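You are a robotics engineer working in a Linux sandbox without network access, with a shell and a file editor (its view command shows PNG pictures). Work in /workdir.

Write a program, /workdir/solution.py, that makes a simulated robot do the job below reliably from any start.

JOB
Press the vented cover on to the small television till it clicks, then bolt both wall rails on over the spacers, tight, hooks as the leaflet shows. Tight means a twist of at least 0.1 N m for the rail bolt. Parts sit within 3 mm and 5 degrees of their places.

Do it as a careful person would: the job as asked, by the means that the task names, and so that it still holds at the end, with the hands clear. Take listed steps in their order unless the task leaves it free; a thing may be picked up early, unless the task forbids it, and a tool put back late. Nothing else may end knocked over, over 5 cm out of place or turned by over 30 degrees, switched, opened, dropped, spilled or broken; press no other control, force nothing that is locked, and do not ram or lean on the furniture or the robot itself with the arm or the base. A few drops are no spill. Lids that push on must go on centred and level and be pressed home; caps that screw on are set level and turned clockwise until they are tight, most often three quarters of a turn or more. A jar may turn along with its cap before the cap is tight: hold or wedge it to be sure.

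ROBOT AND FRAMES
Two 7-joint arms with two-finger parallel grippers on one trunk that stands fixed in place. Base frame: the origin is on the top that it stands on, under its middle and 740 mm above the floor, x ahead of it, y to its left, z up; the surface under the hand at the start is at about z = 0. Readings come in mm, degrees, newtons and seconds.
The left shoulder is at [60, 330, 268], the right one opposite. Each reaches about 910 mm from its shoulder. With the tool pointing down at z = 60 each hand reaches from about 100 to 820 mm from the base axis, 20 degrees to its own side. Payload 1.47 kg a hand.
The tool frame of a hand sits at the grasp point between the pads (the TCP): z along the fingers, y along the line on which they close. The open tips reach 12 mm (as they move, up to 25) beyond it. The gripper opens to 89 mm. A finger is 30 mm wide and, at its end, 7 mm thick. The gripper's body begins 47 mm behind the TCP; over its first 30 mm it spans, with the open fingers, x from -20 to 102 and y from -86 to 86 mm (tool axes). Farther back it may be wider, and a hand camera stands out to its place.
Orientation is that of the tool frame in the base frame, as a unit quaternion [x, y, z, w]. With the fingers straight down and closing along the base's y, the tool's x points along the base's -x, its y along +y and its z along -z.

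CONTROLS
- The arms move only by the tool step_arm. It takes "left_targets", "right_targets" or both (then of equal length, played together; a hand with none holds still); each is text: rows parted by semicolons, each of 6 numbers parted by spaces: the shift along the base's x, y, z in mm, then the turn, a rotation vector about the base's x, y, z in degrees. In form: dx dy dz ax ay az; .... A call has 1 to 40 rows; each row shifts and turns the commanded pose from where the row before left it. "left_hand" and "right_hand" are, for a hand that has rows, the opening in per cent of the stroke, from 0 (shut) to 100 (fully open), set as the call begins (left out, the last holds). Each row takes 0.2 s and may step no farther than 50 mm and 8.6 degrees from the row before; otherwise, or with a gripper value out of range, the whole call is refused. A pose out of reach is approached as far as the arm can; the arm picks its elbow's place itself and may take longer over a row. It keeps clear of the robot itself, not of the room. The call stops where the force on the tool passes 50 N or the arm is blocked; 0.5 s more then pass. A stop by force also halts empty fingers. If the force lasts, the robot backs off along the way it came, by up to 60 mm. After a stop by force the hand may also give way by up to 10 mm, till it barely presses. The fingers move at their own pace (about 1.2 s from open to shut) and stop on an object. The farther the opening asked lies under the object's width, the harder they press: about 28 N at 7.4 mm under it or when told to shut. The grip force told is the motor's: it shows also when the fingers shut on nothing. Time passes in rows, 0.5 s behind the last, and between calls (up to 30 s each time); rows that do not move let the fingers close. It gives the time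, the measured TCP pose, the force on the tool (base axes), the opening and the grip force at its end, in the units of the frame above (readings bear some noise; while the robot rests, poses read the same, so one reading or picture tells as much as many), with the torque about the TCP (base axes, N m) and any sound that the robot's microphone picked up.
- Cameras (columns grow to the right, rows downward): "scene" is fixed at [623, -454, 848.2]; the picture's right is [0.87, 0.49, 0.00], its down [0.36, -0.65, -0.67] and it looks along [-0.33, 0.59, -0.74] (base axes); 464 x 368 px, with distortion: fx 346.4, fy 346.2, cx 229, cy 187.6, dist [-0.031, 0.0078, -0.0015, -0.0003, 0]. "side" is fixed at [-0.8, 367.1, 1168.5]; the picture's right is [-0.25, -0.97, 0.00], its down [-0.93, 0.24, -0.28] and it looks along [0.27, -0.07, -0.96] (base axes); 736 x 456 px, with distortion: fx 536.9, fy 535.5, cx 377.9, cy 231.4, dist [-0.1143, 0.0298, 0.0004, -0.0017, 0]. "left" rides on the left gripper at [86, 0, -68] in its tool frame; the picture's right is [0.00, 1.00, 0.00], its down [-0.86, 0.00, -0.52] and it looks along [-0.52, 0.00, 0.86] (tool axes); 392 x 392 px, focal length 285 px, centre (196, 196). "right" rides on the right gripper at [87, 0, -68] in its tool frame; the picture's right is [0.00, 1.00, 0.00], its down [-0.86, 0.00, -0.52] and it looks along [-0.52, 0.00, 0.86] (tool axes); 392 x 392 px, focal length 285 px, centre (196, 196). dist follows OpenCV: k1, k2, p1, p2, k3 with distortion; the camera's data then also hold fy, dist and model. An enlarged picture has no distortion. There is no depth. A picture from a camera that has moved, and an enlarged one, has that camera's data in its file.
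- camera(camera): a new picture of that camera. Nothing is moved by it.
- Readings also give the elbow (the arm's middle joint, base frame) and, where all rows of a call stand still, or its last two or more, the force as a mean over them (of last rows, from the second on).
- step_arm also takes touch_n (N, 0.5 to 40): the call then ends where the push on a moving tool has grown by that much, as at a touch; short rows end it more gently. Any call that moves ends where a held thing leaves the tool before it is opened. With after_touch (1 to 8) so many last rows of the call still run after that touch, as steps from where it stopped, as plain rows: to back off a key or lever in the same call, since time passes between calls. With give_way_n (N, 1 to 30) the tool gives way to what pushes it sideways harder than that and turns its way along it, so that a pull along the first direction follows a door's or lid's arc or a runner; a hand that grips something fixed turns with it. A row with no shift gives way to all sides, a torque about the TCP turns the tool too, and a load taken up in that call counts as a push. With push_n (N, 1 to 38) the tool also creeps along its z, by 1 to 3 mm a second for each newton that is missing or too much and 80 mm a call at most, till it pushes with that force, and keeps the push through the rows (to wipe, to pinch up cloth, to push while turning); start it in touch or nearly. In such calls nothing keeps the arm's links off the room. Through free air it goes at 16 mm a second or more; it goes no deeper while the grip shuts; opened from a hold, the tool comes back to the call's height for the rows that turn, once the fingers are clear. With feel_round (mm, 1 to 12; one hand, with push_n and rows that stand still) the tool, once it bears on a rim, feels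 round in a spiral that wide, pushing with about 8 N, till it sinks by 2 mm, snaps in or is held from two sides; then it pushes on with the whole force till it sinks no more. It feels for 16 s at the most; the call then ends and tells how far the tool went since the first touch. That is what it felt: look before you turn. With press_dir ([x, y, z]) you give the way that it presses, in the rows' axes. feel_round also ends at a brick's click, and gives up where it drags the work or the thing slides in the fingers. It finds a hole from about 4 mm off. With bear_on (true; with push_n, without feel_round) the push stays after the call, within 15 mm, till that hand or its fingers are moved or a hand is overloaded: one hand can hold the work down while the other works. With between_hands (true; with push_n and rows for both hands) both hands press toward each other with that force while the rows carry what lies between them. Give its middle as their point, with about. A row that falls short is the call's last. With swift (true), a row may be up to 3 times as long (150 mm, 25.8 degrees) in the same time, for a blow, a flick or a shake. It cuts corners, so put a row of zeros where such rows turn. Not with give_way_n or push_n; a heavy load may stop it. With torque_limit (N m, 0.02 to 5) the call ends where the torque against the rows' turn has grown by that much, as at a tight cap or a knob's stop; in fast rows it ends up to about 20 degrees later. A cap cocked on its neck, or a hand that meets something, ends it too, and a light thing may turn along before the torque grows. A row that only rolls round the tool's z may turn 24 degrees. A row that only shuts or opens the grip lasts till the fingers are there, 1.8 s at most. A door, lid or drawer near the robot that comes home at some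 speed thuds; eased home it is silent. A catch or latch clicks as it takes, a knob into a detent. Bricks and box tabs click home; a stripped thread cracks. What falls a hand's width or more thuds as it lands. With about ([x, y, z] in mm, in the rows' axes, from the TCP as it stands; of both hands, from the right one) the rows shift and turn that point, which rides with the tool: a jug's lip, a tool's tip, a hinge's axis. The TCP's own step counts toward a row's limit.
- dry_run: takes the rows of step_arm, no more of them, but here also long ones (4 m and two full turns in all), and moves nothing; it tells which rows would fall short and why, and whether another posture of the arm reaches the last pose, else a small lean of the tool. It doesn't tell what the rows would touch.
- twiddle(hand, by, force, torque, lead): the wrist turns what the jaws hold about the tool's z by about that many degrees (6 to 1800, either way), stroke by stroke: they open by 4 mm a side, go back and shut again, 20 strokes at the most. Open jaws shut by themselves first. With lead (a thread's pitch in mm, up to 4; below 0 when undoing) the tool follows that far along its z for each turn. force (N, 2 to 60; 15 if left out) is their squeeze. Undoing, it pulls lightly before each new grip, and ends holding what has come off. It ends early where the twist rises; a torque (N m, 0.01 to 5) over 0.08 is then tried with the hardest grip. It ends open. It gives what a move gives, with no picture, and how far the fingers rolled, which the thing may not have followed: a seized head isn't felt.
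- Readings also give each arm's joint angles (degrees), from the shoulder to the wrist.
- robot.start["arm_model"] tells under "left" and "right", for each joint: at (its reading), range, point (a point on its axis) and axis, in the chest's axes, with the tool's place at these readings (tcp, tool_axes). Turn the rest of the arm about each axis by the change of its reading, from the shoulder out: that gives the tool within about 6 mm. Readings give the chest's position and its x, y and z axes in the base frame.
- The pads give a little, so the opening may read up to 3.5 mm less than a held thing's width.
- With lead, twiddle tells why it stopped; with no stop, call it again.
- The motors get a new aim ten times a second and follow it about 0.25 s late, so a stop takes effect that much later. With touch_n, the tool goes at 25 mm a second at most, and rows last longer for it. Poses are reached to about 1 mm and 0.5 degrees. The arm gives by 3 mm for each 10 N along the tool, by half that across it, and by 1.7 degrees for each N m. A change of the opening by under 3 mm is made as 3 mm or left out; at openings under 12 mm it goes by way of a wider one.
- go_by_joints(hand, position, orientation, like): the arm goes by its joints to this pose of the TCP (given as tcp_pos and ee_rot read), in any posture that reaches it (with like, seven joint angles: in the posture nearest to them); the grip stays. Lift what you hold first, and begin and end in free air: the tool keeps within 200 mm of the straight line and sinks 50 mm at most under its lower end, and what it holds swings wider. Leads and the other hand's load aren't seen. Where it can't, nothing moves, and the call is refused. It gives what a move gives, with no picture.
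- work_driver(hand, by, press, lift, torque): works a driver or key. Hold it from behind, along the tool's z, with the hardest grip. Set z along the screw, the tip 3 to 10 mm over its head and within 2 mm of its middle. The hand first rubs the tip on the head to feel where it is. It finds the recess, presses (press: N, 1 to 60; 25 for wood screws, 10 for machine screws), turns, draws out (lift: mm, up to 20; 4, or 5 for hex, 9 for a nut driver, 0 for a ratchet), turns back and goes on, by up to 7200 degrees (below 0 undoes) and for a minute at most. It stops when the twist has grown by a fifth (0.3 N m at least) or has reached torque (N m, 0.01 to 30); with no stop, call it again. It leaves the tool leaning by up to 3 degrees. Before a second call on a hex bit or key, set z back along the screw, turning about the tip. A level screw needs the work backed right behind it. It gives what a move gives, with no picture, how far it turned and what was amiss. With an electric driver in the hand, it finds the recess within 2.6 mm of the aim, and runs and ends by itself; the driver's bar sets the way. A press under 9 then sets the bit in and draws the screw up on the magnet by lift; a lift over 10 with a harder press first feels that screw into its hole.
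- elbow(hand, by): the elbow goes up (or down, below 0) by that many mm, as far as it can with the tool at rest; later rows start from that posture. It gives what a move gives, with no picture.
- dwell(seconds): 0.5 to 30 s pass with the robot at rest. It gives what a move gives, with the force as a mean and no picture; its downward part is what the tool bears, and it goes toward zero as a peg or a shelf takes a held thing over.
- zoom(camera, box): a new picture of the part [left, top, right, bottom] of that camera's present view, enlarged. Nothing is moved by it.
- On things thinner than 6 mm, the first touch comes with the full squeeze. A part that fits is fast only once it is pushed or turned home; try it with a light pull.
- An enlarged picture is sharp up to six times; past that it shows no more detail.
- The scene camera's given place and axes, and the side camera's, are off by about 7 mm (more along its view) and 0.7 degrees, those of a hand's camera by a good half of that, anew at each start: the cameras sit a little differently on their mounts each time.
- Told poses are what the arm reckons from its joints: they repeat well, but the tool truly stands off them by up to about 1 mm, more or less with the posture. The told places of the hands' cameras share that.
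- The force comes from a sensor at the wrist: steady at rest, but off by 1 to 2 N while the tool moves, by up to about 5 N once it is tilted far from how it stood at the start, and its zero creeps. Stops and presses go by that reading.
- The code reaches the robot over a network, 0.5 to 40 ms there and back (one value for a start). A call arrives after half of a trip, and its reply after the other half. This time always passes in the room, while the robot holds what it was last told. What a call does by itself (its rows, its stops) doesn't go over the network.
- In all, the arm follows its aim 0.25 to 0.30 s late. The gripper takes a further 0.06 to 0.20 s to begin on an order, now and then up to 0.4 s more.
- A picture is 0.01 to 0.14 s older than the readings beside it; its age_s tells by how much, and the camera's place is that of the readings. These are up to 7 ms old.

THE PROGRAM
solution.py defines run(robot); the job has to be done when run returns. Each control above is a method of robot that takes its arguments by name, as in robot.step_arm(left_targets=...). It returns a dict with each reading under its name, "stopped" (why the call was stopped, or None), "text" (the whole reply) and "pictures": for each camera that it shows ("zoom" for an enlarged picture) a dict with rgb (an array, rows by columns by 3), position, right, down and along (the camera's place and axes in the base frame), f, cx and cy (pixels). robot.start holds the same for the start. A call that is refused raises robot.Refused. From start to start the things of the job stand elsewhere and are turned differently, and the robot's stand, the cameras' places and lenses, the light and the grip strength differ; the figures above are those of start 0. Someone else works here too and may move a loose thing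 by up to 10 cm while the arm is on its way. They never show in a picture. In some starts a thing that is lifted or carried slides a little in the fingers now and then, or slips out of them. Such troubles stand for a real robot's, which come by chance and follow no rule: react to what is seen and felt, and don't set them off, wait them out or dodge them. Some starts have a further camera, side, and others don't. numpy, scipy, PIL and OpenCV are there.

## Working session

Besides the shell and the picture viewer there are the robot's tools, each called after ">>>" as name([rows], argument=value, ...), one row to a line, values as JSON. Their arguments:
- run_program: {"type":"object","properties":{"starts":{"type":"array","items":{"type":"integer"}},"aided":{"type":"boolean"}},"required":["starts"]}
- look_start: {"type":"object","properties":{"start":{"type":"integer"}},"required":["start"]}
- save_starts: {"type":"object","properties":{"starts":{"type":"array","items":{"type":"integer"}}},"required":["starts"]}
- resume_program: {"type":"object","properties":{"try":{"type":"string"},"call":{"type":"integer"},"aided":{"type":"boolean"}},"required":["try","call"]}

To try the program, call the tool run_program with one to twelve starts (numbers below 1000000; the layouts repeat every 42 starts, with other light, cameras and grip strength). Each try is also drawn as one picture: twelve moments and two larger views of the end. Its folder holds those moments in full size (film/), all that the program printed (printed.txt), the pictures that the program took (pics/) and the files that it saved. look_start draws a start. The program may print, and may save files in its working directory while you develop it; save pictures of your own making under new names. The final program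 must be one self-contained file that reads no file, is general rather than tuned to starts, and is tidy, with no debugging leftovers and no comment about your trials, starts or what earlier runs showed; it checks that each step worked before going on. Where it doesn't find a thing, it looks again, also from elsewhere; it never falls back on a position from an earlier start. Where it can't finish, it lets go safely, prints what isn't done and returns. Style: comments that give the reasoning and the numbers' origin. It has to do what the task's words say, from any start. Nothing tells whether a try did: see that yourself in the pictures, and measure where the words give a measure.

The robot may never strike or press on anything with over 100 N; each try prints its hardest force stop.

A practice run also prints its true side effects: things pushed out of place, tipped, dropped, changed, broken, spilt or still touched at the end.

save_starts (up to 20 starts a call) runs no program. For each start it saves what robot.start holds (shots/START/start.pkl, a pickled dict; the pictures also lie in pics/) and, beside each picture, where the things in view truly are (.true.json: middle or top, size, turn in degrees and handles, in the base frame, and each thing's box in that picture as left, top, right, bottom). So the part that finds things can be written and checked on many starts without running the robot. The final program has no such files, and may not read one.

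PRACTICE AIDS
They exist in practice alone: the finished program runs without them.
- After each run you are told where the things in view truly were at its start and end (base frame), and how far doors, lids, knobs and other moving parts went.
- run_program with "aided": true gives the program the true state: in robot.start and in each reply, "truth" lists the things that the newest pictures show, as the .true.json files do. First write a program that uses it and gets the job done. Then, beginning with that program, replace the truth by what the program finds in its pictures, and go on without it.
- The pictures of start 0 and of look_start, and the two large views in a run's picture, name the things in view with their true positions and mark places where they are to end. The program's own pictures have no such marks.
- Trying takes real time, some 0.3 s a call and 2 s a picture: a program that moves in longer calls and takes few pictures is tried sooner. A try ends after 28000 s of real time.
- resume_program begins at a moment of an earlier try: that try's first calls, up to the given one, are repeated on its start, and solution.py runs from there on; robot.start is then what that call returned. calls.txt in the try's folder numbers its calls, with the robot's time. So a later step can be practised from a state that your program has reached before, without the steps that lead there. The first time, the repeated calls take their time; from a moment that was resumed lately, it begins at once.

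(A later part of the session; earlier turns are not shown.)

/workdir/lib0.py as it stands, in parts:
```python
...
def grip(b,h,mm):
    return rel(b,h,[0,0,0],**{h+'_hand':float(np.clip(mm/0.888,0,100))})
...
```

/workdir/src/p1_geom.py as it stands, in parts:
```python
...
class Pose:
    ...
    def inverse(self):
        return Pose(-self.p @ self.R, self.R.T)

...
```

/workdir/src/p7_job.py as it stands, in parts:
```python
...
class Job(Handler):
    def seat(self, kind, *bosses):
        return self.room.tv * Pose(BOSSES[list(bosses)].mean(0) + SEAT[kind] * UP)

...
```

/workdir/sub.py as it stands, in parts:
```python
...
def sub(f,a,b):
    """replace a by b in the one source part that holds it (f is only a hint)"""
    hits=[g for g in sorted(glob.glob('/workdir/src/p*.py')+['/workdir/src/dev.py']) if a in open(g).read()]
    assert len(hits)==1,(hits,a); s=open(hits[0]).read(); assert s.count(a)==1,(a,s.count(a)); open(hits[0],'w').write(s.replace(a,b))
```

```bash
cd /workdir && cat src/p3_vis.py src/p5_scout.py
```

```text
# --------------------------------------------------------------------------------------- vision

PICTURE = 392
FOCAL = 284.6


@dataclass
class Shot:
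    rgb: np.ndarray
    f: float
    centre: np.ndarray
    tool: Pose
    camera: Pose
    opening: float

    def project(self, points):
        v = (points - self.camera.p) @ self.camera.R
        return self.f * v[..., :2] / np.maximum(v[..., 2:], 1e-3) + self.centre

    def on_plane(self, pixels, z):
        """Where the rays through these pixels meet the level plane at height z."""
        flat = (np.asarray(pixels, float) - self.centre) / self.f
        rays = np.concatenate([flat, np.ones_like(flat[..., :1])], -1) @ self.camera.R.T
        return self.camera.p + rays * ((z - self.camera.p[2]) / np.minimum(rays[..., 2:], -1e-3))

    def pixel_size(self, points):
        return norm(points - self.camera.p) / self.f

    def shows(self, points, border=3):
        pixels = self.project(points)
        return ((pixels > border) & (pixels < len(self.rgb) - 1 - border)).all(-1)

    def is_behind_finger(self, point):
        fingers, ray = hand_balls(self.opening)[:40], point - self.camera.p
        return (norm(np.cross(self.tool(fingers[:, :3]) - self.camera.p, ray / norm(ray))) < fingers[:, 3] + 4).any()

    def sample(self, pixels, image=None):
        """The picture's values at these pixels, NaN outside it."""
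        image = self.rgb if image is None else image
        return cv2.remap(image, np.clip(pixels, -9, 9999).astype(np.float32), None, cv2.INTER_LINEAR,
                         borderValue=(np.nan,) * 3)

    def showing(self, image):
        """The same view with a one-channel image in place of its colours."""
        return replace(self, rgb=np.dstack([image] * 3).astype(np.float32))

    def plan(self, frame, half, cell, image=None):
        """The level plane of `frame` as seen from straight above, and each cell's place."""
        steps = np.arange(-half, half + cell / 2, cell)
        places = frame(np.stack(np.meshgrid(steps, steps, [0.0], indexing="ij"), -1)[:, :, 0])
        return self.sample(self.project(places), image), places


# An outline is an array of edge points: place, tangent and polarity. Tangents run anticlockwise
# round a patch that is lighter (+1) or darker (-1) than its surroundings, or just different (0).

def circle(radius, centre, polarity, count=40, arc=(0, 360)):
    a = np.radians(np.linspace(*arc, count, endpoint=False))
    c, s = np.cos(a), np.sin(a)
    return np.c_[radius * np.c_[c, s, 0 * a] + centre, -s, c, 0 * a, np.full(count, polarity)]


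def line(start, end, polarity, count=12):
    along = np.subtract(end, start) / norm(np.subtract(end, start))
    return np.c_[np.linspace(start, end, count), np.tile([*along, polarity], (count, 1))]


def oblong(x, half_x, half_y, z, polarity, spacing=3.0):
    """The sides of a rectangle on the x axis, without its corners, which may be rounded."""
    corners = np.array([(x + i * half_x, j * half_y, z) for i, j in ((1, -1), (1, 1), (-1, 1), (-1, -1))])
    return np.concatenate([line(0.8 * a + 0.2 * b, 0.2 * a + 0.8 * b, polarity, int(0.6 * norm(b - a) / spacing) + 2)
                           for a, b in zip(corners, np.roll(corners, -1, 0))])


def moved(outline, pose):
    return np.c_[pose(outline[:, :3]), outline[:, 3:6] @ pose.R.T, outline[:, 6]]


def pierced(outline, eye, depth):
    """The rim of a hole as seen from `eye`: where its wall shows, the lower edge bounds the view."""
    inward = np.cross(UP, outline[:, 3:6])
    outline = outline.copy()
    outline[:, 2] -= depth * (((eye - outline[:, :3]) * inward).sum(-1) > 0)
    return outline


def normals_in(shot, points, tangents):
    """Pixels of outline points and the outward normals there."""
    pixels = shot.project(points)
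    along = shot.project(points + 0.1 * tangents) - pixels
    return pixels, along[..., ::-1] * [-1, 1] / (norm(along)[..., None] + 1e-9)


def contrast(shot, image, pixels, across, polarity):
    """The step in an image from outside to inside, zero where the picture ends."""
    step = shot.sample(pixels - across, image) - shot.sample(pixels + across, image)
    return np.nan_to_num(np.where(polarity == 0, norm(step) / 1.7, polarity * step.mean(-1)))


def search(views, start, spans, grain):
    """Try all shifts and turns within `spans`, `grain` mm apart, for the clearest edges."""
    steps = grain * np.repeat([1, np.degrees(1 / norm(views[0][1][:, :3]).max())], 3)
    moves = np.column_stack(grid(*(np.linspace(-span, span, 2 * int(np.ceil(span / step)) + 1)
                                   for span, step in zip(spans, steps))))
    scores = -0.03 * norm(moves / np.maximum(spans, 1e-9))
    for shot, outline in views:
        band = max(1.5, 0.8 * grain / shot.pixel_size(start.p))
        image = np.log(cv2.GaussianBlur(shot.rgb, (0, 0), band / 2) + 10)
        for some in np.array_split(np.arange(len(moves)), len(moves) // 3000 + 1):
            R = (start.R @ nudge(moves[some].T).R).mT
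            points = outline[:, :3] @ R + start(moves[some, None, :3])
            pixels, normals = normals_in(shot, points, outline[:, 3:6] @ R)
            # Many faint edges count for more than a few glaring ones.
            edges = np.tanh(contrast(shot, image, pixels, band * normals, outline[:, 6]) / 0.2)
            scores[some] += edges.mean(1) / len(views)
    return moves[scores.argmax()]


def find_edges(shot, image, outline, reach):
    """Look `reach` mm to both sides of each outline point for the clearest edge.

    Gives the pixels found, the normals there, and which points found an edge.
    """
    pixels, normals = normals_in(shot, outline[:, :3], outline[:, 3:6])
    offsets = np.maximum(reach / shot.pixel_size(outline[:, :3]), 2.5)[:, None] * np.linspace(-1, 1, 41)
    line_up = pixels[:, None] + offsets[..., None] * normals[:, None]
    step = contrast(shot, image, line_up, 1.5 * normals[:, None], outline[:, 6:])
    best = (step * (1 - 0.5 * np.linspace(-1, 1, 41) ** 2))[:, 1:-1].argmax(1) + 1
    rows = np.arange(len(best))
    before, peak, after = (step[rows, best + k] for k in (-1, 0, 1))
    between = np.clip(0.5 * (after - before) / np.maximum(2 * peak - before - after, 1e-6), -1, 1)
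    found = pixels + (offsets[rows, best] + between * (offsets[:, 1] - offsets[:, 0]))[:, None] * normals
    return found, normals, peak > 2 + 0.04 * shot.sample(found[None], image)[0].mean(-1)    # over the grain


def fit_views(views, start, spans, grain):
    """Move the outlines of (shot, outline) pairs on to the pictures' edges, all as one body.

    Gives its pose and the share of points that agree. `spans` tells how far each of the shifts and
    turns in the outline's own frame may be off. One more unknown takes up the blur, which makes
    light patches grow.
    """
    images = [cv2.GaussianBlur(shot.rgb, (0, 0), 1.0) for shot, _ in views]
    size = np.concatenate([shot.pixel_size(start(outline[:, :3])) for shot, outline in views])
    polarity = np.concatenate([outline[:, 6] for _, outline in views])
    scales = np.r_[spans, 0.15]
    free = scales > 0

    def unpack(x):
        full = np.zeros(7)
        full[free] = x * scales[free]
        return start * nudge(full), full[6]

    def misses(x):
        pose, growth = unpack(x)
        expected = np.concatenate([shot.project(pose(outline[:, :3])) for shot, outline in views])
        return ((expected - pixels) * normals).sum(-1) * size + growth * polarity

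    x = np.r_[search(views, start, spans, grain), 0][free] / scales[free]
    for reach in grain * np.array([1.5, 0.9, 0.6]):
        edges = [find_edges(shot, image, moved(outline, unpack(x)[0]), reach)
                 for (shot, outline), image in zip(views, images)]
        pixels, normals, clear = map(np.concatenate, zip(*edges))
        scale = max(reach / 4, size.mean())
        x = least_squares(lambda x: np.r_[misses(x)[clear] / scale, x], x, loss="cauchy", max_nfev=12).x
    pose = unpack(x)[0]
    agree = clear & (abs(misses(x)) < np.maximum(0.35 * grain, 1.2 * size))
    in_view = sum(shot.shows(pose(outline[:, :3])).sum() for shot, outline in views)
    return pose, float(agree.sum() / max(in_view, len(agree) / 2))


def fit(shot, outline, start, spans, grain):
    return fit_views([(shot, outline)], start, spans, grain)


def radii(half, cell):
    steps = np.arange(-half, half + cell / 2, cell)
    return np.hypot(steps[:, None], steps)


def mean_over(image, mask):
    return cv2.filter2D(image, -1, mask.astype(np.float32) / mask.sum(), borderType=cv2.BORDER_REPLICATE)


def ring_scores(shot, frame, half, inner, outer, cell=0.7):
    """For each place round `frame`: how much lighter a ring is there than its middle and its rim.

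    A mere hole has no `outer` radius, and a light spot no `inner` one.
    """
    view, places = shot.plan(frame, half, cell)
    light = np.log(np.nan_to_num(view @ [1, 1, -1], nan=60.0).clip(0) + 10)    # brass counts as light
    edge = outer or inner + 3
    r = radii(cell * np.ceil((edge + 3) / cell), cell)
    ring = mean_over(light, (r > inner + 0.5) & (r < edge - 0.5))
    scores = [ring - mean_over(light, r < inner - 0.5)] if inner else []
    if outer:       # each quarter of the rim has to be darker, as it is not along a mere edge
        rim, offsets = (r > outer + 0.5) & (r < outer + 3), np.indices(r.shape) - len(r) // 2
        quarters = [mean_over(light, rim & (sign * o > abs(other))) for o, other in (offsets, offsets[::-1]) for sign in (-1, 1)]
        scores.append(2 * ring - np.max(quarters, 0) - np.mean(quarters, 0))
    return np.min(scores, 0), places


def find_ring(shot, place, inner, outer, reach):
    """The exact middle of such a ring within `reach` of a place, or None."""
    scores, places = ring_scores(shot, Pose(place), reach + 12, inner, outer, 0.35)
    scores[norm(places - place) > reach] = -1
    start = Pose(places.reshape(-1, 3)[scores.argmax()])
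    # The light spot is a bolt's head, and its 1 mm chamfer may be lit or dark.
    outlines = [circle(inner, 0, -1)] if inner else [circle(outer - 1, 0, 1), circle(outer, -UP, 1)]
    pose, agreement = max((fit(shot, outline, start, [1.5, 1.5, 0, 0, 0, 0], 0.5) for outline in outlines),
                          key=lambda result: result[1])
    note("  ring", round(agreement, 2), round(scores.max(), 2))
    return pose.p if agreement > 0.45 and scores.max() > 0.1 else None


def find_slot(shot, start):
    """The middles of a rail's slot and of the faint bore of the spacer under it, or None."""
    rim = pierced(oblong(0, 6, 3.5, 2, 1, 0.6), start.inverse()(shot.camera.p), 2)
    slot, slot_agrees = fit(shot, rim, start, [6, 4, 0, 0, 0, 0], 0.6)
    # The slot is hardly wider than the bore, of which only the two ends are sure to show.
    ends = np.r_[circle(3.2, 0, -1, 14, (-50, 57)), circle(3.2, 0, -1, 14, (130, 237))]
    bore, bore_agrees = fit(shot, ends, slot, [3.6, 1.6, 0, 0, 0, 0], 0.4)
    note("  slot", round(slot_agrees, 2), round(bore_agrees, 2), ((slot.p - bore.p) @ start.R)[:2].round(1))
    return (slot.p, bore.p) if slot_agrees > 0.55 and bore_agrees > 0.4 else None


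def find_square(maps, places, yaws):
    """The best four scores, one from each map, that lie as the bosses do; gives their frame and mean."""
    cell = norm(places[1, 0] - places[0, 0])
    ahead = bearing(places[1, 0] - places[0, 0])
    maps = [ndimage.maximum_filter(np.clip(scores, 0, 0.6), 3) + 0.05 * scores for scores in maps]
    best = (-np.inf, None)
    for yaw in yaws:
        offsets = np.round(BOSSES @ spin(UP, yaw).T / cell).astype(int)[:, :2]
        total = sum(ndimage.shift(scores, -offset, order=0) for scores, offset in zip(maps, offsets)) / 4
        at = np.unravel_index(total.argmax(), total.shape)
        if total[at] > best[0]:
            best = (total[at], level(*places[at], ahead + yaw))
    return best[1], best[0]


def find_board(shot):
    """The middle of the green circuit board in the set's open bay, or None."""
    view, places = shot.plan(level(350, 0, 45), 420, 3)
    red, green, blue = np.moveaxis(np.nan_to_num(view), -1, 0)
    share = ndimage.uniform_filter(((green > 1.2 * red + 3) & (green > blue)).astype(float), 27)
    if share.max() < 0.25:      # it is 62 by 125 mm and fills over half of this 81 mm window
        return None
    patches = ndimage.label(share > 0.6 * share.max())[0]
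    return places[patches == patches.flat[share.argmax()]].mean(0)


BOSS = np.r_[circle(8.25, 0, 1), circle(2.6, 0, -1, 20)]


def calibrate(sightings, tv):
    """Fit the camera's mounting error and the bosses' place to (shot, boss, pixel) sightings."""
    def misses(x):
        bosses = (tv * level(x[6], x[7], BOSS_TOP + x[8], x[9]))(BOSSES)
        errors = []
        for shot, boss, pixel in sightings:
            shot.camera = shot.tool * Pose(CAMERA_PLACE, CAMERA_AXES) * nudge(x)
            errors.append((shot.project(bosses[boss]) - pixel) * shot.pixel_size(bosses[boss]))
        # The mount is said to be off by about 4 mm, most along the view, and by 0.4 degrees.
        return np.r_[np.ravel(errors), 0.2 * x[:6] / [3, 3, 6, 0.4, 0.4, 0.4], 0.2 * x[8] / 0.3]

    result = least_squares(misses, np.zeros(10), loss="soft_l1", f_scale=0.3)
    x = result.x
    return x[:6], tv * level(x[6], x[7], 0, x[9]), float(np.sqrt(np.mean(result.fun**2)))


# -------------------------------------------------------------------------------- looking round

NEEDED = {"cover": 1, "spacer": 4, "rail": 2, "bolt": 4, "driver": 1}
# What shows from above at a boss as the work goes on is always a light ring or spot:
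# (height, inner radius, outer radius). Of a spacer under a rail only a patch shows in the slot.
MARKS = {"boss": (BOSS_TOP, 2.6, 8.25), "spacer": (69.0, 3.2, 8.0), "rail": (69.0, 0, 5.5),
         "bolt": (80.0, 0, 5.5), "tight": (75.0, 0, 5.5)}


class Scout:
    """Finds the set and the parts, and keeps the picture of the room up to date."""

    def __init__(self, robot):
        self.link, self.room = Link(robot), Room()
        self.arms = [Arm(self.link, side, self.room) for side in ("right", "left")]
        self.arms[0].other, self.arms[1].other = self.arms[::-1]
        self.stages = ["boss"] * 4      # how far the work is at each boss
        self.tops = BOSSES.copy()       # where each spacer was seen on the set
        self.lost_at = None             # where a part was last missed
        self.failed = []                # (place, arm, tool pose) of grasps that did not work

    def go(self, arm, q):
        arm.other.park()
        arm.travel(q)

    def view(self, arms, target, distance, turns=range(0, 360, 30), pitches=(20, 0)):
        """Point a camera at a place; `turns` count from the line from the arm's base to it."""
        options = []
        for arm in arms:
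            turn, pitch = grid(turns, pitches)
            q, costs = arm.postures(*viewpoints(target, distance, bearing(target - arm.base) + turn, pitch))
            costs += abs(pitch - pitches[0]) / 20 + abs(q - arm.q).max(1) / 200 + 2 * arm.parked
            options += [(cost, arm, posture) for cost, posture in zip(costs, q) if np.isfinite(cost)]
        for _, arm, q in sorted(options, key=lambda option: option[0])[:3]:
            with suppress(Trouble):
                self.go(arm, q)
                return arm
        raise Trouble("no camera can be brought there")

    def find_tv(self):
        """Find the set by its circuit board and bosses, from high over the bench."""
        arm = self.arms[0]
        for y in (0, -150, 120, -60):
            with suppress(Trouble):
                self.view([arm], np.array([350.0, y, 0]), 640, (150, 180, 210), (31, 20))
            board = find_board(arm.picture([0, 0, PICTURE, PICTURE]))
            if board is not None:
                frame = level(*board[:2], BOSS_TOP)
                scores, places = ring_scores(arm.look(frame.p, 230), frame, 110, *MARKS["boss"][1:])
                # The set lies as in the leaflet's view from above, its foot toward the robot.
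                square, score = find_square([scores] * 4, places, range(-30, 31))
                if score > 0.4:
                    self.room.tv = square * level(0, 0, -BOSS_TOP)
                    arm.other.parked = False
                    return
        raise Trouble("the television was not found")

    def calibrate(self, arm):
        """Look at the bosses from all round: the camera's true mounting makes the views agree."""
        top, shots = self.room.tv([0, 0, BOSS_TOP]), []
        for turn, pitch, distance, aside in [
                (330, 25, 250, 60), (280, 0, 190, 0), (240, 20, 280, -80), (180, -12, 200, 0),
                (180, 10, 260, 80), (130, 25, 200, 0), (90, -5, 260, -70), (30, 15, 200, 0)]:
            target = top + spin(UP, bearing(top - arm.base) + turn) @ [0, aside, 0]
            with suppress(Trouble):
                self.view([arm], target, distance, [turn], (pitch, pitch / 2, 0))
                shots.append(arm.look(top, 190))
        for rough in (True, False):
            sightings = []
            for shot in shots:
                square = self.room.tv * level(0, 0, BOSS_TOP)
                if rough:   # the mount is least sure along the view, which changes the square's size
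                    maps = [ring_scores(shot, square.shifted(z * UP), 90, *MARKS["boss"][1:]) for z in range(-18, 19, 6)]
                    square, _ = max((find_square([scores] * 4, places, range(-3, 4)) for scores, places in maps),
                                    key=lambda result: result[1])
                for i, boss in enumerate(BOSSES):
                    reach = 3.5 if rough else 1.5
                    pose, agreement = fit(shot, BOSS, square * Pose(boss), [reach, reach, 0, 0, 0, 0], 1.0)
                    if agreement > 0.6:
                        sightings.append((shot, i, shot.project(pose.p)))
            if len(sightings) < 14:
                raise Trouble(f"the {arm.side} camera does not see the bosses")
            arm.camera_error, self.room.tv, spread = calibrate(sightings, self.room.tv)
        note("cal", arm.side, len(sightings), round(spread, 2), "err", arm.camera_error.round(3).tolist(), "tv", np.r_[self.room.tv.p, self.room.tv.yaw].round(2).tolist())
        if spread > 1.0:    # the arm's own errors leave up to 0.4 mm
            raise Trouble(f"the {arm.side} camera's views do not agree")

    def mark(self, boss, stage=None):
        """Where the mark at a boss ought to be."""
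        return self.room.tv(BOSSES[boss] + MARKS[stage or self.stages[boss]][0] * UP)

    def find_mark(self, arm, boss, stage=None, reach=4.0):
        """Where it is, as this arm's camera sees it from here; None if it is not within reach."""
        stage = stage or self.stages[boss]
        place = self.mark(boss, stage)
        shot = arm.look(place, 26 + 2 * reach)
        if stage == "rail":
            found = (find_slot(shot, Pose(place, self.room.tv.R)) or (None, None))[1]
        else:
            found = find_ring(shot, place, *MARKS[stage][1:], reach)
        note("mark", boss, stage, None if found is None else (found - place)[:2].round(1))
        return found

    def find_tv_again(self):
        """Measure the set anew after it has been shifted; what is fitted to it has gone along."""
        old = self.room.tv
        for distance, half in ((300, 90), (480, 180)):
            arm = self.view([a for a in self.arms if not a.held], old([0, 0, 70]), distance, pitches=(31, 20))
            shot = arm.panorama()
            maps = [ring_scores(shot, old * level(0, 0, height), half, inner, outer)
                    for height, inner, outer in map(MARKS.get, self.stages)]
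            square, score = find_square([scores for scores, _ in maps], maps[0][1], np.arange(-20, 20, 0.5))
            self.room.tv = level(*square.p[:2], 0, square.yaw)
            seen = [(boss, place) for boss in range(4) if (place := self.find_mark(arm, boss)) is not None]
            note("again", round(score, 2), len(seen), (self.room.tv.p - old.p).round(1), round(self.room.tv.yaw - old.yaw, 1))
            if len(seen) >= 3:
                self.room.tv = match(BOSSES[[boss for boss, _ in seen]], np.array([place for _, place in seen]))
                for thing in self.room.things:
                    if thing.fitted:
                        thing.pose = self.room.tv * old.inverse() * thing.pose
                return
            self.room.tv = old
        raise Trouble("the television was not found again")

    def failures(self, thing):
        return [(arm, tool) for place, arm, tool in self.failed if norm(place - thing.middle()) < 15]

    def loose(self, kind):
        """The things of a kind that are on the bench, those that gave the least trouble first."""
        held = [arm.held for arm in self.arms]
        things = [t for t in self.room.things if t.kind == kind and not t.fitted and t not in held]
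        return sorted(things, key=lambda thing: len(self.failures(thing)))

    def scan(self, shot, close_up=False):
        """Bring the list of things up to date with a picture of the bench."""
        view, things = BenchView(shot, self.room), self.room.things
        fixed = [arm.held for arm in self.arms] + [t for t in things if t.fitted]
        things[:] = [t for t in things if t in fixed or not view.is_gone(t)]
        for new in view.things():
            new.certain = close_up
            near = 16 if new.small else 25
            same = [t for t in things if t not in fixed and t.kind != "tool block"
                    and (t.kind == "driver") == (new.kind == "driver")
                    and norm((t.middle() - new.middle())[:2]) < (near if t.kind == new.kind else 12)]
            if new.kind == "other":
                known = [p for t in things for p in t.prisms()]
                if not known or prism_gaps(new.pose.p, known) > 8:
                    things.append(new)
            elif same:
                old = same[0]
                if old.on_set:
                    continue
                # From afar or aslant a part that stands can seem to lie.
                doubtful = new.toppled and not old.toppled and old.kind != "other"
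                votes = new.votes + old.votes * np.sign(old.pose.R[:, 0] @ new.pose.R[:, 0])
                old.votes = abs(votes)
                if votes >= 0 and (close_up or not (doubtful or old.certain and norm((old.middle() - new.middle())[:2]) < 5)):
                    old.kind, old.pose, old.shape, old.certain = new.kind, new.pose, new.shape, close_up
            else:
                if new.kind in ("driver", "cover", "bolt block"):      # there is but one
                    gone = (new.kind, "tool block") if new.kind == "driver" else (new.kind,)
                    things[:] = [t for t in things if t.kind not in gone or t in fixed]
                things.append(new)
                if new.kind == "driver":
                    things.append(Thing("tool block", new.pose * level(0, 0, -6)))
        return view

    def has_all(self, *kinds):
        return all(sum(thing.kind == kind for thing in self.room.things) >= NEEDED[kind] for kind in kinds)

    def survey(self, kinds, near=None, looks=14):
        """Look over the bench, each time at what is least seen, till no part of these kinds is missing."""
        tv = self.room.tv
        cells = tv(np.column_stack(grid(range(-360, 360, 24), range(-600, 601, 24), [0.0])))
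        standing = self.room.furniture() + self.arms[0].column() + self.arms[1].column()
        cells = cells[self.room.on_bench(cells) & (prism_gaps(cells + UP, standing) > 0)]
        weights = np.ones(len(cells)) if near is None else 0.03 + np.exp(-norm((cells - near)[:, :2]) / 90)
        lookouts = []
        for arm in self.arms:
            x, y, turn, height, pitch = grid(range(160, 560, 120), range(-420, 421, 140),
                                             (90, 180, 270), (400, 540), (31, 12))
            targets = np.c_[x, tv.p[1] + y, 0 * x]
            p, R = viewpoints(targets, height, bearing(targets - arm.base) + turn, pitch)
            q, costs = arm.postures(p, R, [0])
            for i in np.flatnonzero(costs < 3):
                u, v, depth = arm.camera(Pose(p[i], R[i])).inverse()(cells).T
                u, v = abs(u / depth), v / depth    # the view spans 0.69; the fingers hide its lower corners
                lookouts.append((arm, q[i], costs[i], (u < 0.6) & (abs(v) < 0.6) & ((v < 0.15) | (u < 0.3))))
        for _ in range(looks):
            if self.has_all(*kinds):
                return
            gains = [weights[seen].sum() / (1 + 0.1 * cost + 0.5 * arm.parked + abs(q - arm.q).max() / 1000)
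                     for arm, q, cost, seen in lookouts]
            arm, q, _, seen = lookouts.pop(int(np.argmax(gains)))
            with suppress(Trouble):
                self.go(arm, q)
                view = self.scan(arm.panorama())
                bare = view.shot.sample(view.shot.project(cells[None]), view.strange)[0] < 0.5
                weights[seen] *= np.where(bare[seen], 0.15, 0.5)
                note("survey", arm.side, arm.pose.p.round(), {k: len(self.loose(k)) for k in (*NEEDED, "bolt block", "other")})

    def search_set(self, kind, near):
        """Look for a part on the set and its mat, where its colour does not tell it."""
        place = self.room.tv(np.clip(self.room.tv.inverse()(near), [-110, -200, 35], [110, 200, 35]))
        arm = self.view(self.arms, place, 400, pitches=(31, 25))
        shots = [arm.panorama()]
        for side in (-1, 1):
            with suppress(Trouble):
                shots.append(self.view([arm], place, 330, side * np.arange(60, 180, 30), (0, 10)).panorama())
        known = [thing for thing in self.room.things if thing.kind == kind]
        if len(shots) > 1 and (thing := find_fallen([blanked(shot, known) for shot in shots], kind, place)):
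            self.room.things.append(thing)

    def find_lost(self, kind):
        """Look for a missing part, first where it was last had and then everywhere."""
        near = self.room.tv.p if self.lost_at is None else self.lost_at
        self.survey([kind], near, looks=1)
        for place in (near, self.room.tv([0, 120, 0]), self.room.tv([0, -120, 0])):
            if not self.has_all(kind) and kind != "driver" and norm((place - self.room.tv.p)[:2]) < 380:
                with suppress(Trouble):
                    self.search_set(kind, place)
            self.survey([kind], near, looks=5)
```

```bash
cd /workdir && cat src/p4_bench.py; cat build.sh summ.py
```

```text
# ----------------------------------------------------------------------- finding loose things

def hulls(shot, thing):
    """The outline of each solid of a thing as this camera sees it: (own corners, pixels)."""
    for solid in thing.solids():
        pixels = shot.project(thing.pose(solid)).astype(np.float32)
        order = cv2.convexHull(pixels, clockwise=True, returnPoints=False)[:, 0]
        yield solid[order], pixels[order]


def stencil(shot, thing):
    mask = np.zeros(shot.rgb.shape[:2], np.uint8)
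    for _, pixels in hulls(shot, thing):
        cv2.fillConvexPoly(mask, np.round(np.clip(pixels, -2000, 3000) * 8).astype(np.int32), 1, shift=3)
    return mask > 0


def silhouette(shot, thing, spacing):
    """The outline of a thing against the bench, as a light patch."""
    parts = list(hulls(shot, thing))
    edges = []
    for corners, own in parts:
        for start, end in zip(corners, np.roll(corners, -1, 0)):
            inset = (end - start) / (2 * (count := int(norm(end - start) / spacing) + 1))
            for edge in line(start + inset, end - inset * 0.99, 1, count):
                pixel = shot.project(thing.pose(edge[:3])).tolist()
                if all(other is own or cv2.pointPolygonTest(other, pixel, False) < 0 for _, other in parts):
                    edges.append(edge)
    return np.array(edges)


def rail_slots(polarity, z):
    return np.concatenate([oblong(x, half, 3.5, z, polarity, half / 4) for x, half in ((-50, 6), (0, 20), (50, 6))])


def cover_holes(polarity):
    return np.concatenate([circle(8.5, boss + 23 * UP, polarity, 24) for boss in BOSSES])


def centroid(mask):
    return np.argwhere(mask).mean(0)[::-1]


def overlap(mask, other):
    return (mask & other).sum() / (mask | other).sum()


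def lying(kind, yaw):
    """The pose of a toppled spacer or bolt at the origin, its top end toward `yaw`."""
    tilt, height = {"spacer": (90.0, 8.0), "bolt": (83.5, 3.0)}[kind]   # a bolt rests on head and tip
    return level(0, 0, height, yaw) * nudge([0, 0, 0, 0, tilt, 0])


class BenchView:
    """A picture of the bench, in which parts are told from the wood by their colour.

    Wood has log(red / blue) of about 0.6, in shadow too; black, white and steel parts lie some
    0.4 under that whatever the camera's colour cast. `strange` is 0 on wood and 1 on such parts.
    """

    def __init__(self, shot, room):
        self.shot, self.room = shot, room
        self.logs = np.log(cv2.GaussianBlur(shot.rgb, (0, 0), 1.0) + 6)
        warmth = self.logs[..., 0] - self.logs[..., 2]
        self.ground = shot.on_plane(np.moveaxis(np.indices(warmth.shape)[::-1], 0, -1), 0)
        bench = room.on_bench(self.ground)
        usual = np.clip(np.percentile(warmth[bench], 85), 0.4, 0.9) if bench.any() else 0.6
        wood = (bench & (abs(warmth - usual) < 0.25)).astype(np.float32)
        # The varnish pales where a lamp is mirrored in it, so compare with the wood close by.
        window = (len(warmth) // 5,) * 2
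        nearby = (cv2.blur(warmth * wood, window) + 0.02 * (usual - 0.05)) / (cv2.blur(wood, window) + 0.02)
        self.strange = np.clip((nearby - warmth) / 0.38, 0, 1).astype(np.float32)
        yellow = 2 * self.logs[..., 1] - self.logs[..., 0] - self.logs[..., 2]
        self.yellow = (yellow - np.median(yellow[wood > 0] if wood.any() else 0)) * (self.strange < 0.5)

    def is_gone(self, thing):
        """True where bare wood shows in the place of a thing."""
        if thing.kind not in ("cover", "spacer", "rail", "bolt", "other") or not self.shot.shows(thing.middle(), 12):
            return False
        mask = stencil(self.shot, thing)
        return mask.any() and self.strange[mask].mean() < 0.25

    def refine(self, thing, reach):
        """Fit a thing's outline, leaving it on the bench; gives the pose and how well it agrees."""
        shot = self.shot.showing(100 + 60 * self.strange)
        frame = level(*thing.middle()[:2])
        own = frame.inverse() * thing.pose
        outline = silhouette(shot, thing, 1.5 if thing.small else 5)
        if thing.kind == "rail":    # wood shows through the slots
            outline = np.r_[outline, rail_slots(-1, 1.5)]
        turn = 12 if thing.toppled else 0 if thing.small else 5
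        pose, agreement = fit(shot, moved(outline, own), frame, [reach, reach, 0, 0, 0, turn], 1.2 if thing.small else 3)
        return pose * own, agreement

    def rectangles(self, image, length, width, least, turns):
        """Places where a rectangle is higher in `image` than a band round it, the best first."""
        cell = 3.0
        middle = self.shot.on_plane([len(image) / 2] * 2, 12)
        half = cell * int(min(520, 0.9 * norm(middle - self.shot.camera.p)) / cell)
        view, places = self.shot.plan(level(*middle), half, cell, image.astype(np.float32))
        known = np.isfinite(view)
        steps = np.arange(-42, 43) * cell
        best, best_yaw = np.zeros(view.shape), np.zeros(view.shape)
        for yaw in np.arange(0, turns, 3):
            c, s = np.cos(np.radians(yaw)), np.sin(np.radians(yaw))
            out = np.maximum(abs(steps[:, None] * c + steps * s) - length / 2, abs(steps * c - steps[:, None] * s) - width / 2)
            score = (mean_over(np.where(known, view, 0), out < -2)
                     - mean_over(np.where(known, view, 0.5 * least), (out > 3) & (out < 12)))
            best_yaw[score > best], best = yaw, np.maximum(best, score)
        best *= self.room.on_bench(places) & (prism_gaps(places, self.room.furniture()) > 0)
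        while best.max() > least:
            at = np.unravel_index(best.argmax(), best.shape)
            yield level(*places[at][:2], 0, best_yaw[at])
            u, v, _ = np.moveaxis(level(*places[at], best_yaw[at]).inverse()(places), -1, 0)
            best[(abs(u) < length) & (abs(v) < width)] = 0

    def lightness(self, pose, place, half):
        """The log brightness over a small level square on a thing; NaN where it is out of sight.

        Wood counts as black, so that the bench beyond a part is not taken for a label or a hook.
        """
        view, _ = self.shot.plan(pose * Pose(place), half, 1.0, self.logs[..., 1] * (self.strange > 0.35))
        return view + (np.nan if self.shot.is_behind_finger(pose(place)) else 0)

    def covers(self):
        """The cover; of its four possible turns the right one has the white bar code at x = -63."""
        for pose in self.rectangles(self.strange, 165, 165, 0.55, 90):
            turns = [pose * level(0, 0, 0, yaw) for yaw in (0, 90, 180, 270)]
            # A sheen makes a whole patch light, a label only its lightest part.
            labels = np.array([np.percentile(self.lightness(turn, [-56, 0, 23], 15), [60, 96]) @ [-0.4, 1] for turn in turns])
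            if np.isfinite(labels).all() and labels.max() > np.sort(labels)[-2] + 0.15:
                pose, agreement = self.refine(Thing("cover", turns[labels.argmax()]), 14)
                if agreement > 0.55:
                    yield Thing("cover", pose)

    def hook(self, pose):
        """1 where a rail's steel hook shows at the end of its x, -1 where it is missing, else 0.

        A glint on the black floor can be as light, but has no sharp edge; a light thing beyond
        the rail's end has one, but is wider.
        """
        view = self.lightness(pose, [90, 0, 26], 24)
        along, across = view[:, 16:33].mean(1), view[20:29].mean(0)
        top, edge = along[20:29].mean(), (along[13:22] - along[8:17]).max()
        floor = np.fmin(*(self.lightness(pose, [x, 0, 2], 5).mean() for x in (-32, 32)))
        return int(top > floor + 0.5 and edge > 0.4 and top > across[[2, -3]].max() + 0.3) - int(top < floor + 0.25)

    def rails(self):
        for pose in self.rectangles(self.strange, 200, 36, 0.55, 180):
            fits = [self.refine(Thing("rail", pose * level(0, 0, 0, yaw)), 21) for yaw in (0, 180)]
            votes = self.hook(fits[0][0]) - self.hook(fits[1][0])
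            pose, agreement = fits[votes < 0]
            if votes and agreement > 0.7:
                yield Thing("rail", pose, votes=abs(votes))

    def bolt_blocks(self):
        """The bolts' wooden block: yellower than the bench, with four dark holes 34 mm apart."""
        def holes(radius):
            return np.array([circle(radius, [x, 0, 18], -1, 16) for x in (-51, -17, 17, 51)])

        for pose in self.rectangles(self.yellow, 136, 32, 0.03, 180):
            pose, _ = fit(self.shot, holes(3).reshape(-1, 7), pose, [10, 9, 0, 0, 0, 4], 1.5)
            pit, rim = (self.shot.sample(self.shot.project(pose(holes(r)[..., :3])), self.logs[..., 0]) for r in (0.5, 6))
            if (rim.min(1) > pit.mean(1) + 0.25).all():
                yield Thing("bolt block", pose)

    def drivers(self):
        """The electric driver, by the white cross on its blue top, and the block it stands in."""
        blueness = np.minimum(self.logs[..., 2] - self.logs[..., 0], (self.logs[..., 2] - self.logs[..., 1]) / 0.6)
        for least in (0.55, 0.35, 0.2):     # a lamp mirrored in the top pales it
            blue = blueness > least
            marks, _ = ndimage.label(ndimage.binary_fill_holes(blue) & ~blue)
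            for mark in np.flatnonzero(np.bincount(marks.ravel())[1:] > 20) + 1:
                points = self.shot.on_plane(np.argwhere(marks == mark)[:, ::-1], DRIVER_TOP)
                middle = points.mean(0)
                arms = (points - middle) @ [1, 1j, 0]
                fourfold = (arms**4).sum() / (abs(arms) ** 4).sum()
                ring = self.shot.project(middle + circle(14, 0, 0)[None, :, :3])
                red = self.logs[..., 0]
                if (4 < abs(arms).max() < 11 and abs(fourfold) > 0.3 and self.room.on_bench(middle)
                        and self.shot.sample(ring, blue.astype(np.float32)).mean() > 0.9
                        and red[marks == mark].mean() > self.shot.sample(ring, red).mean() + 0.25):
                    # The block's long side faces the one who works here.
                    yaw = wrap(np.degrees(np.angle(fourfold)) / 4, 90) + 90
                    return [Thing("driver", level(*middle[:2], DRIVER_TOP - 220, yaw))]
        return []

    def patches(self, strange):
        """The patches of a mask that lie on the open bench: (mask, middle, area in square mm)."""
        labels, _ = ndimage.label(strange)
        rim = np.r_[labels[0], labels[-1], labels[:, 0], labels[:, -1]]
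        for label in np.setdiff1d(np.flatnonzero(np.bincount(labels.ravel()) > 25), np.r_[0, rim]):
            mask = ndimage.binary_fill_holes(labels == label)
            middle = self.shot.on_plane(centroid(mask), 12)
            if self.room.on_bench(middle, 5) and prism_gaps(middle, self.room.furniture()) > 0:
                yield mask, middle, mask.sum() * self.shot.pixel_size(middle) ** 2

    def bore(self, thing):
        """From -1 to 1: how clearly a spacer's dark bore shows where it should; 0 if seen edge-on."""
        eye = thing.pose.inverse()(self.shot.camera.p) - 7 * UP
        if thing.kind != "spacer" or abs(eye[2]) < 0.3 * norm(eye):
            return 0.0
        rings = thing.pose([circle(radius, 14 * UP * (eye[2] > 0), 0)[:, :3] for radius in (1.5, 5.6)])
        hole, face = self.shot.sample(self.shot.project(rings), self.logs[..., 1]).mean(1)
        return np.clip(np.nan_to_num((face - hole) / 0.1 - 1), -1, 1)

    def identify(self, mask, hidden=None):
        """The spacer or bolt whose silhouette covers a patch best, and how well.

        What is partly `hidden` is taken to stand: too little of it shows to tell otherwise.
        """
        guesses = [Thing(kind, level(0, 0)) for kind in ("spacer", "bolt")]
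        if hidden is None:
            hidden = np.False_
            guesses += [Thing("spacer", lying("spacer", yaw)) for yaw in range(0, 180, 10)]
            guesses += [Thing("bolt", lying("bolt", yaw)) for yaw in range(0, 360, 10)]
        aim, scores = centroid(mask), []
        for guess in guesses:
            z = guess.middle()[2]
            guess.pose = guess.pose.shifted(self.shot.on_plane(aim, z) - guess.middle())
            guess.pose = guess.pose.shifted(self.shot.on_plane(aim, z) - self.shot.on_plane(centroid(stencil(self.shot, guess)), z))
            # Things stand until they are upset, and a spacer's outline is much alike either way.
            scores.append(overlap(stencil(self.shot, guess) & ~hidden, mask)
                          + 0.03 * (not guess.toppled) + 0.05 * self.bore(guess))
        return guesses[np.argmax(scores)], max(scores)

    def huddled(self):
        """Spacers and bolts that touch something large, which is what a 40 mm disc fits into."""
        strange, size = self.strange > 0.5, self.shot.pixel_size(self.ground)
        core = ndimage.distance_transform_edt(strange) * size > 20
        large = core.any() & (ndimage.distance_transform_edt(~core) * size < 20.5)
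        for thing in self.room.things:
            if thing.kind in ("rail", "cover"):
                large |= ndimage.binary_dilation(stencil(self.shot, thing), iterations=2)
        beside = ndimage.binary_dilation(large, iterations=3)
        for mask, middle, area in self.patches(ndimage.binary_opening(strange & ~large, iterations=2)):
            if 60 < area < 520 and beside[mask].any() and not self.shot.is_behind_finger(middle):
                thing, _ = self.identify(mask, large)
                thing.pose, agreement = self.refine(thing, 5)
                # The corner of a box passes one of these two tests at most.
                if agreement > 0.62 and overlap(stencil(self.shot, thing) & ~large, mask) > 0.78:
                    yield thing

    def things(self):
        """All that is recognised here; what else lies clear of the rest is an obstacle."""
        found = [*self.covers(), *self.rails(), *self.bolt_blocks(), *self.drivers()]
        taken = np.zeros(self.strange.shape, bool)
        for thing in found + [t for t in self.room.things if t.kind in ("driver", "tool block")]:
            taken |= stencil(self.shot, thing)
        for mask, middle, area in self.patches(self.strange > 0.5):
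            if taken[mask].mean() > 0.2 or area < 60:
                continue
            thing, score = self.identify(mask) if area < 520 else (None, 0)
            if score < 0.72:
                points = self.shot.on_plane(np.argwhere(mask)[:, ::-1], 12)[:, :2]
                (x, y), (length, width), yaw = cv2.minAreaRect(points.astype(np.float32))
                if max(length, width) > 260 or min(length, width) > 60:
                    continue
                thing = Thing("other", level(x, y, 0, yaw), [(0, 0, length / 2, width / 2, 0, 0, 32)])
            found.append(thing)
        return found + [thing for thing in self.huddled() if not taken[stencil(self.shot, thing)].all()]


def edges_on_set(shot, thing):
    """The outline by which a part shows against the set's dark grey back."""
    eye = thing.pose.inverse()(shot.camera.p)
    if thing.kind == "cover":       # its holes, its label and its rim
        return np.r_[pierced(cover_holes(-1), eye, 2), oblong(-54.5, 16, 28, 23, 1, 2), oblong(0, 80, 85, 23, 0, 6)]
    outline = silhouette(shot, thing, 5 if thing.kind == "rail" else 1.5)
    if thing.kind == "rail":        # black, but at some angles it shines
        outline[:, 6] = 0
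        return np.r_[outline, pierced(rail_slots(0, 2), eye, 2), oblong(90, 10, 15, 26, 1, 1.5)]
    if thing.kind == "spacer" and abs(eye[2]) > 0.5 * norm(eye):
        return np.r_[outline, circle(3.2, 14 * UP * (eye[2] > 0), -1, 16)]
    return outline


def refine_on_set(shots, thing, spans, grain, axis=UP):
    """Fit a part to such edges, turning it about its middle; the z of `spans` lies along `axis`."""
    heading = spin(UP, bearing(thing.pose.R[:, 1]) - 90)
    frame = Pose(thing.middle(), Rotation.align_vectors([axis], [UP])[0].as_matrix() @ heading)
    own = frame.inverse() * thing.pose
    # A round part has no roll to tell, and one that stands no turn at all.
    free = [1, 1, 1, 0, thing.toppled, thing.toppled] if thing.small else 1
    views = [(shot, moved(edges_on_set(shot, thing), own)) for shot in shots]
    pose, agreement = fit_views(views, frame, np.multiply(spans, free), grain)
    return replace(thing, pose=pose * own), agreement


def blanked(shot, things):
    """The picture without these things."""
    rgb = shot.rgb.copy()
    for thing in things:
        rgb[ndimage.binary_dilation(stencil(shot, thing), iterations=2)] = np.nan
    return replace(shot, rgb=rgb)


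def find_fallen(shots, kind, place):
    """A part within 120 mm of a place, at any height and slant, or None.

    The first picture is from straight above, where height and slant make little difference, and
    gives the place and turn. The others then give the rest.
    """
    starts = [Thing(kind, Pose(place), on_set=True)]
    if starts[0].small:
        starts.append(Thing(kind, lying(kind, 0).shifted(place), on_set=True))
    grain, tried = 1.6 if starts[0].small else 5.0, []
    for _ in range(3):
        above, matches = blanked(shots[0], tried), []
        for thing in starts:
            thing, _ = refine_on_set([above], thing, [120, 120, 0, 0, 0, 180], grain)
            tried.append(thing)
            for _ in range(2):
                thing, _ = refine_on_set(shots, thing, [0, 0, 45, 30, 30, 0], grain, above.camera.p - thing.middle())
                thing, _ = refine_on_set(shots, thing, [2 * grain, 2 * grain, 2 * grain, 5, 5, 5], grain)
            matches.append(refine_on_set(shots, thing, [1, 1, 1, 2, 2, 2], grain / 2))
            note("fallen", kind, round(matches[-1][1], 2), matches[-1][0].middle().round(1), round(bearing(matches[-1][0].pose.R[:, 1])), round(matches[-1][0].pose.tilt))
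        thing, agreement = max(matches, key=lambda match: match[1])
        if agreement > 0.7:
            return thing
    return None


#!/bin/bash
# build.sh [extra files]: concatenates the parts into solution.py
cd /workdir/src; cat p0_head.py p1_geom.py p2_arm.py p3_vis.py p4_bench.py p5_scout.py p6_handle.py p7_job.py "$@" > ../solution.py; cd ..; python3 -c "import solution" && wc -l solution.py
"""summ.py runs/021*: compact account of unusual events in the notes"""
import sys,re,numpy as np
def nums(s): return [float(x) for x in re.findall(r'-?\d+\.?\d*(?:e-?\d+)?',s)]
for d in sys.argv[1:]:
    out=[]
    try: L=open(d+'/notes.txt').read().splitlines()
    except FileNotFoundError: continue
    for l in L:
        n,t=l.split(' ',1); t=t.strip(); v=nums(t)
        if t.startswith('TROUBLE'): out.append(f'{n}!{t[8:]}')
        elif t.startswith('in hand'):
            if v[0]==1 and (abs(v[3])>2 or abs(v[4])>3 or v[5]<0.5) or v[0]==0 and (abs(v[1])>1.6 or v[5]<0.5): out.append(f'{n} {t[3:]}')
        elif t.startswith('peek'):
            if len(v)>=3 and (max(map(abs,v[:2]))>1.9 or abs(v[2])>2.5 or len(v)>4 and abs(v[3]-v[4])>2.5): out.append(f'{n} {t}')
        elif 'felt' in t or 'touch 2' in t or t.startswith(('again',)): out.append(f'{n} {t}')
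        elif t.startswith('rail error'):
            if len(v)<3 or abs(v[0])>1.2 or abs(v[1])+abs(v[2])*.87>1.0: out.append(f'{n} {t}')
        elif t.startswith('drive'):
            if v[1]<2.5 or max(map(abs,v[2:4]))>1.8 or 'click' not in t: out.append(f'{n} {t[:110]}')
        elif t.startswith('mark'):
            if 'None' in t or max(map(abs,v[1:]))>1.8: out.append(f'{n} {t}')
        elif t.startswith('cover ') and 'touch' not in t and ('False' in t): out.append(f'{n} {t}')
        elif t.startswith('cal') and (v[1]>0.35 or v[0]<22): out.append(f'{n} {t[:70]}')
        elif t.startswith('home') and abs(v[0])>4: out.append(f'{n} {t[:12]}')
    print(d[5:],'calls',L[-1].split()[0],'|',' | '.join(re.sub(r'\s+',' ',o) for o in out))
```

```bash
cd /workdir && cat > /tmp/e.py <<'E'
from sub import sub
sub('', """        aside = seat.R[:, 1] * 45 * np.sign(seat.inverse()(arm.base)[1])
""", """        aside = seat.R[:, 1] * (45 + abs(arm.grip.p[1])) * np.sign(seat.inverse()(arm.base)[1])
""")
E
PYTHONPATH=/workdir python3 /tmp/e.py; cat sub.py; grep -v "ring\|truth" runs/034_start220/notes.txt | head -80 | cut -c1-200
```

```text
import glob
def sub(f,a,b):
    """replace a by b in the one source part that holds it (f is only a hint)"""
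    hits=[g for g in sorted(glob.glob('/workdir/src/p*.py')+['/workdir/src/dev.py']) if a in open(g).read()]
    assert len(hits)==1,(hits,a); s=open(hits[0]).read(); assert s.count(a)==1,(a,s.count(a)); open(hits[0],'w').write(s.replace(a,b))
24 cal right 32 0.07 err [1.63, 0.571, -0.666, -0.168, -0.121, 0.021] tv [350.41, 110.07, 0.0, -0.01]
44 cal left 32 0.15 err [3.555, 0.372, 2.95, -0.388, -0.011, 0.351] tv [350.32, 110.65, 0.0, 0.02]
50 survey left [491. 585. 426.] {'cover': 1, 'spacer': 4, 'rail': 0, 'bolt': 0, 'driver': 0, 'bolt block': 0, 'other': 1}
56 survey left [ 264. -135.  437.] {'cover': 1, 'spacer': 4, 'rail': 2, 'bolt': 4, 'driver': 0, 'bolt block': 1, 'other': 1}
62 survey left [215. 300. 425.] {'cover': 1, 'spacer': 4, 'rail': 2, 'bolt': 4, 'driver': 0, 'bolt block': 1, 'other': 1}
68 survey left [ 382. -274.  437.] {'cover': 1, 'spacer': 4, 'rail': 2, 'bolt': 4, 'driver': 1, 'bolt block': 1, 'other': 1}
72 bore 0.0 1.0
72 measure cover 1.0 [-0.7 -0.4  0. ]
75 bore 0.0 0.86
75 measure cover 0.86 [0.4 0.1 0. ]
78 grip cover left 36.0 [-0.1  0.2  0.2] 0
80 in hand cover 1 [0.  0.2 2.3] 0.4 0.62
80 peek cover off(tool) [ 1.3 -0.1 -0.5] tilt 0 0.1 yaw 1
83 in hand cover 1 [0.  0.3 2.4] 0.5 0.57
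83 peek cover off(tool) [0.4 0.2 0.2] tilt 0 0.2 yaw 0
85 cover touch 3.5
87 cover -0.5 True [-14.2   5.8  28.2]
93 bore 1.0 1.0
93 measure spacer 1.0 [0.1 0.2 0. ]
96 bore 1.0 1.0
96 measure spacer 1.0 [-0.8 -0.2  0. ]
101 grip spacer left 16.0 [ 0.1 -0.1 -0.3] 0
102 in hand spacer 0 [0.1 0.1 0. ] 0.0 0.61
102 peek spacer off(tool) [ 2.2 -0.2 -0. ] tilt 0 0.2 yaw 
104 in hand spacer 1 [ 0.  -0.   0.1] -0.2 0.61
104 peek spacer off(tool) [ 1.4 -0.2  0.2] tilt 0 0.2 yaw 
107 in hand spacer 1 [ 0.  -0.1  0.1] 1.0 0.64
107 peek spacer off(tool) [ 1.6 -0.7 -1. ] tilt 0 0.1 yaw 
108 mark 0 boss [0.2 0.1]
110 spacer touch 3.4
111 spacer felt -0.4
114 mark 0 spacer [0.5 1.1]
118 bore 1.0 1.0
118 measure spacer 1.0 [0.4 0.  0. ]
121 bore 1.0 1.0
121 measure spacer 1.0 [-0.5 -0.   0. ]
128 grip spacer left 14.8 [ 0.1 -0.2  0.1] 0
129 in hand spacer 0 [ 0.3 -0.  -0. ] 0.0 0.69
129 peek spacer off(tool) [1.3 0.7 0. ] tilt 0 0.3 yaw 
131 in hand spacer 1 [-0.  -0.1  3.4] -0.1 0.61
131 peek spacer off(tool) [1.3 0.4 0. ] tilt 1 0.3 yaw 
133 in hand spacer 1 [-0.   0.1 -0. ] 0.0 0.61
133 peek spacer off(tool) [1.6 1.2 0.3] tilt 1 0.3 yaw 
134 mark 1 boss [-0.4  0.3]
140 spacer touch 3.8
141 spacer felt 3.2
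141 TROUBLE fit_spacer (1,) the spacer does not go into its well
145 in hand spacer 1 [ 0.   0.1 -0. ] 0.1 0.59
145 peek spacer off(tool) [ 1.8  1.4 -0.2] tilt 1 0.0 yaw 
146 mark 1 boss [-3.3  0.6]
151 spacer touch 3.0
152 spacer felt 3.1
152 TROUBLE fit_spacer (1,) the spacer does not go into its well
156 in hand spacer 1 [ 0.   0.1 -0. ] 0.1 0.57
156 peek spacer off(tool) [1.5 0.8 0.2] tilt 1 0.3 yaw 
157 mark 1 boss [-5.2 -0.9]
163 spacer touch 3.2
164 spacer felt 3.2
164 TROUBLE fit_spacer (1,) the spacer does not go into its well
168 in hand spacer 1 [0.  0.1 1.8] -0.0 0.66
168 peek spacer off(tool) [ 2.1  1.2 -0.4] tilt 1 0.3 yaw 
175 bore 1.0 1.0
175 measure spacer 1.0 [0.5 0.3 0. ]
178 bore 1.0 1.0
178 measure spacer 1.0 [-0.6 -0.5  0. ]
184 grip spacer left 16.0 [-0.5 -0.7  0.4] 0
185 in hand spacer 0 [ 0.1 -0.1  0. ] 0.0 0.76
185 peek spacer off(tool) [ 1.8  0.5 -0. ] tilt 0 0.2 yaw 
187 in hand spacer 1 [-0.   0.   0.1] -0.4 0.69
187 peek spacer off(tool) [ 1.8  0.1 -0.3] tilt 0 0.2 yaw 
189 in hand spacer 1 [0.  0.1 0.1] -0.1 0.64
189 peek spacer off(tool) [ 2.1  0.9 -0.1] tilt 0 0.1 yaw 
190 mark 1 boss [-4.8 -0.3]
193 spacer touch 0.0
196 mark 1 spacer [-4.5 -0.6]
199 bore 1.0 1.0
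199 measure spacer 1.0 [0.1 0.  0. ]
202 bore 1.0 1.0
202 measure spacer 1.0 [-0.7 -0.3  0. ]
205 grip spacer left 16.0 [-0.3 -0.4 -0. ] 0
```

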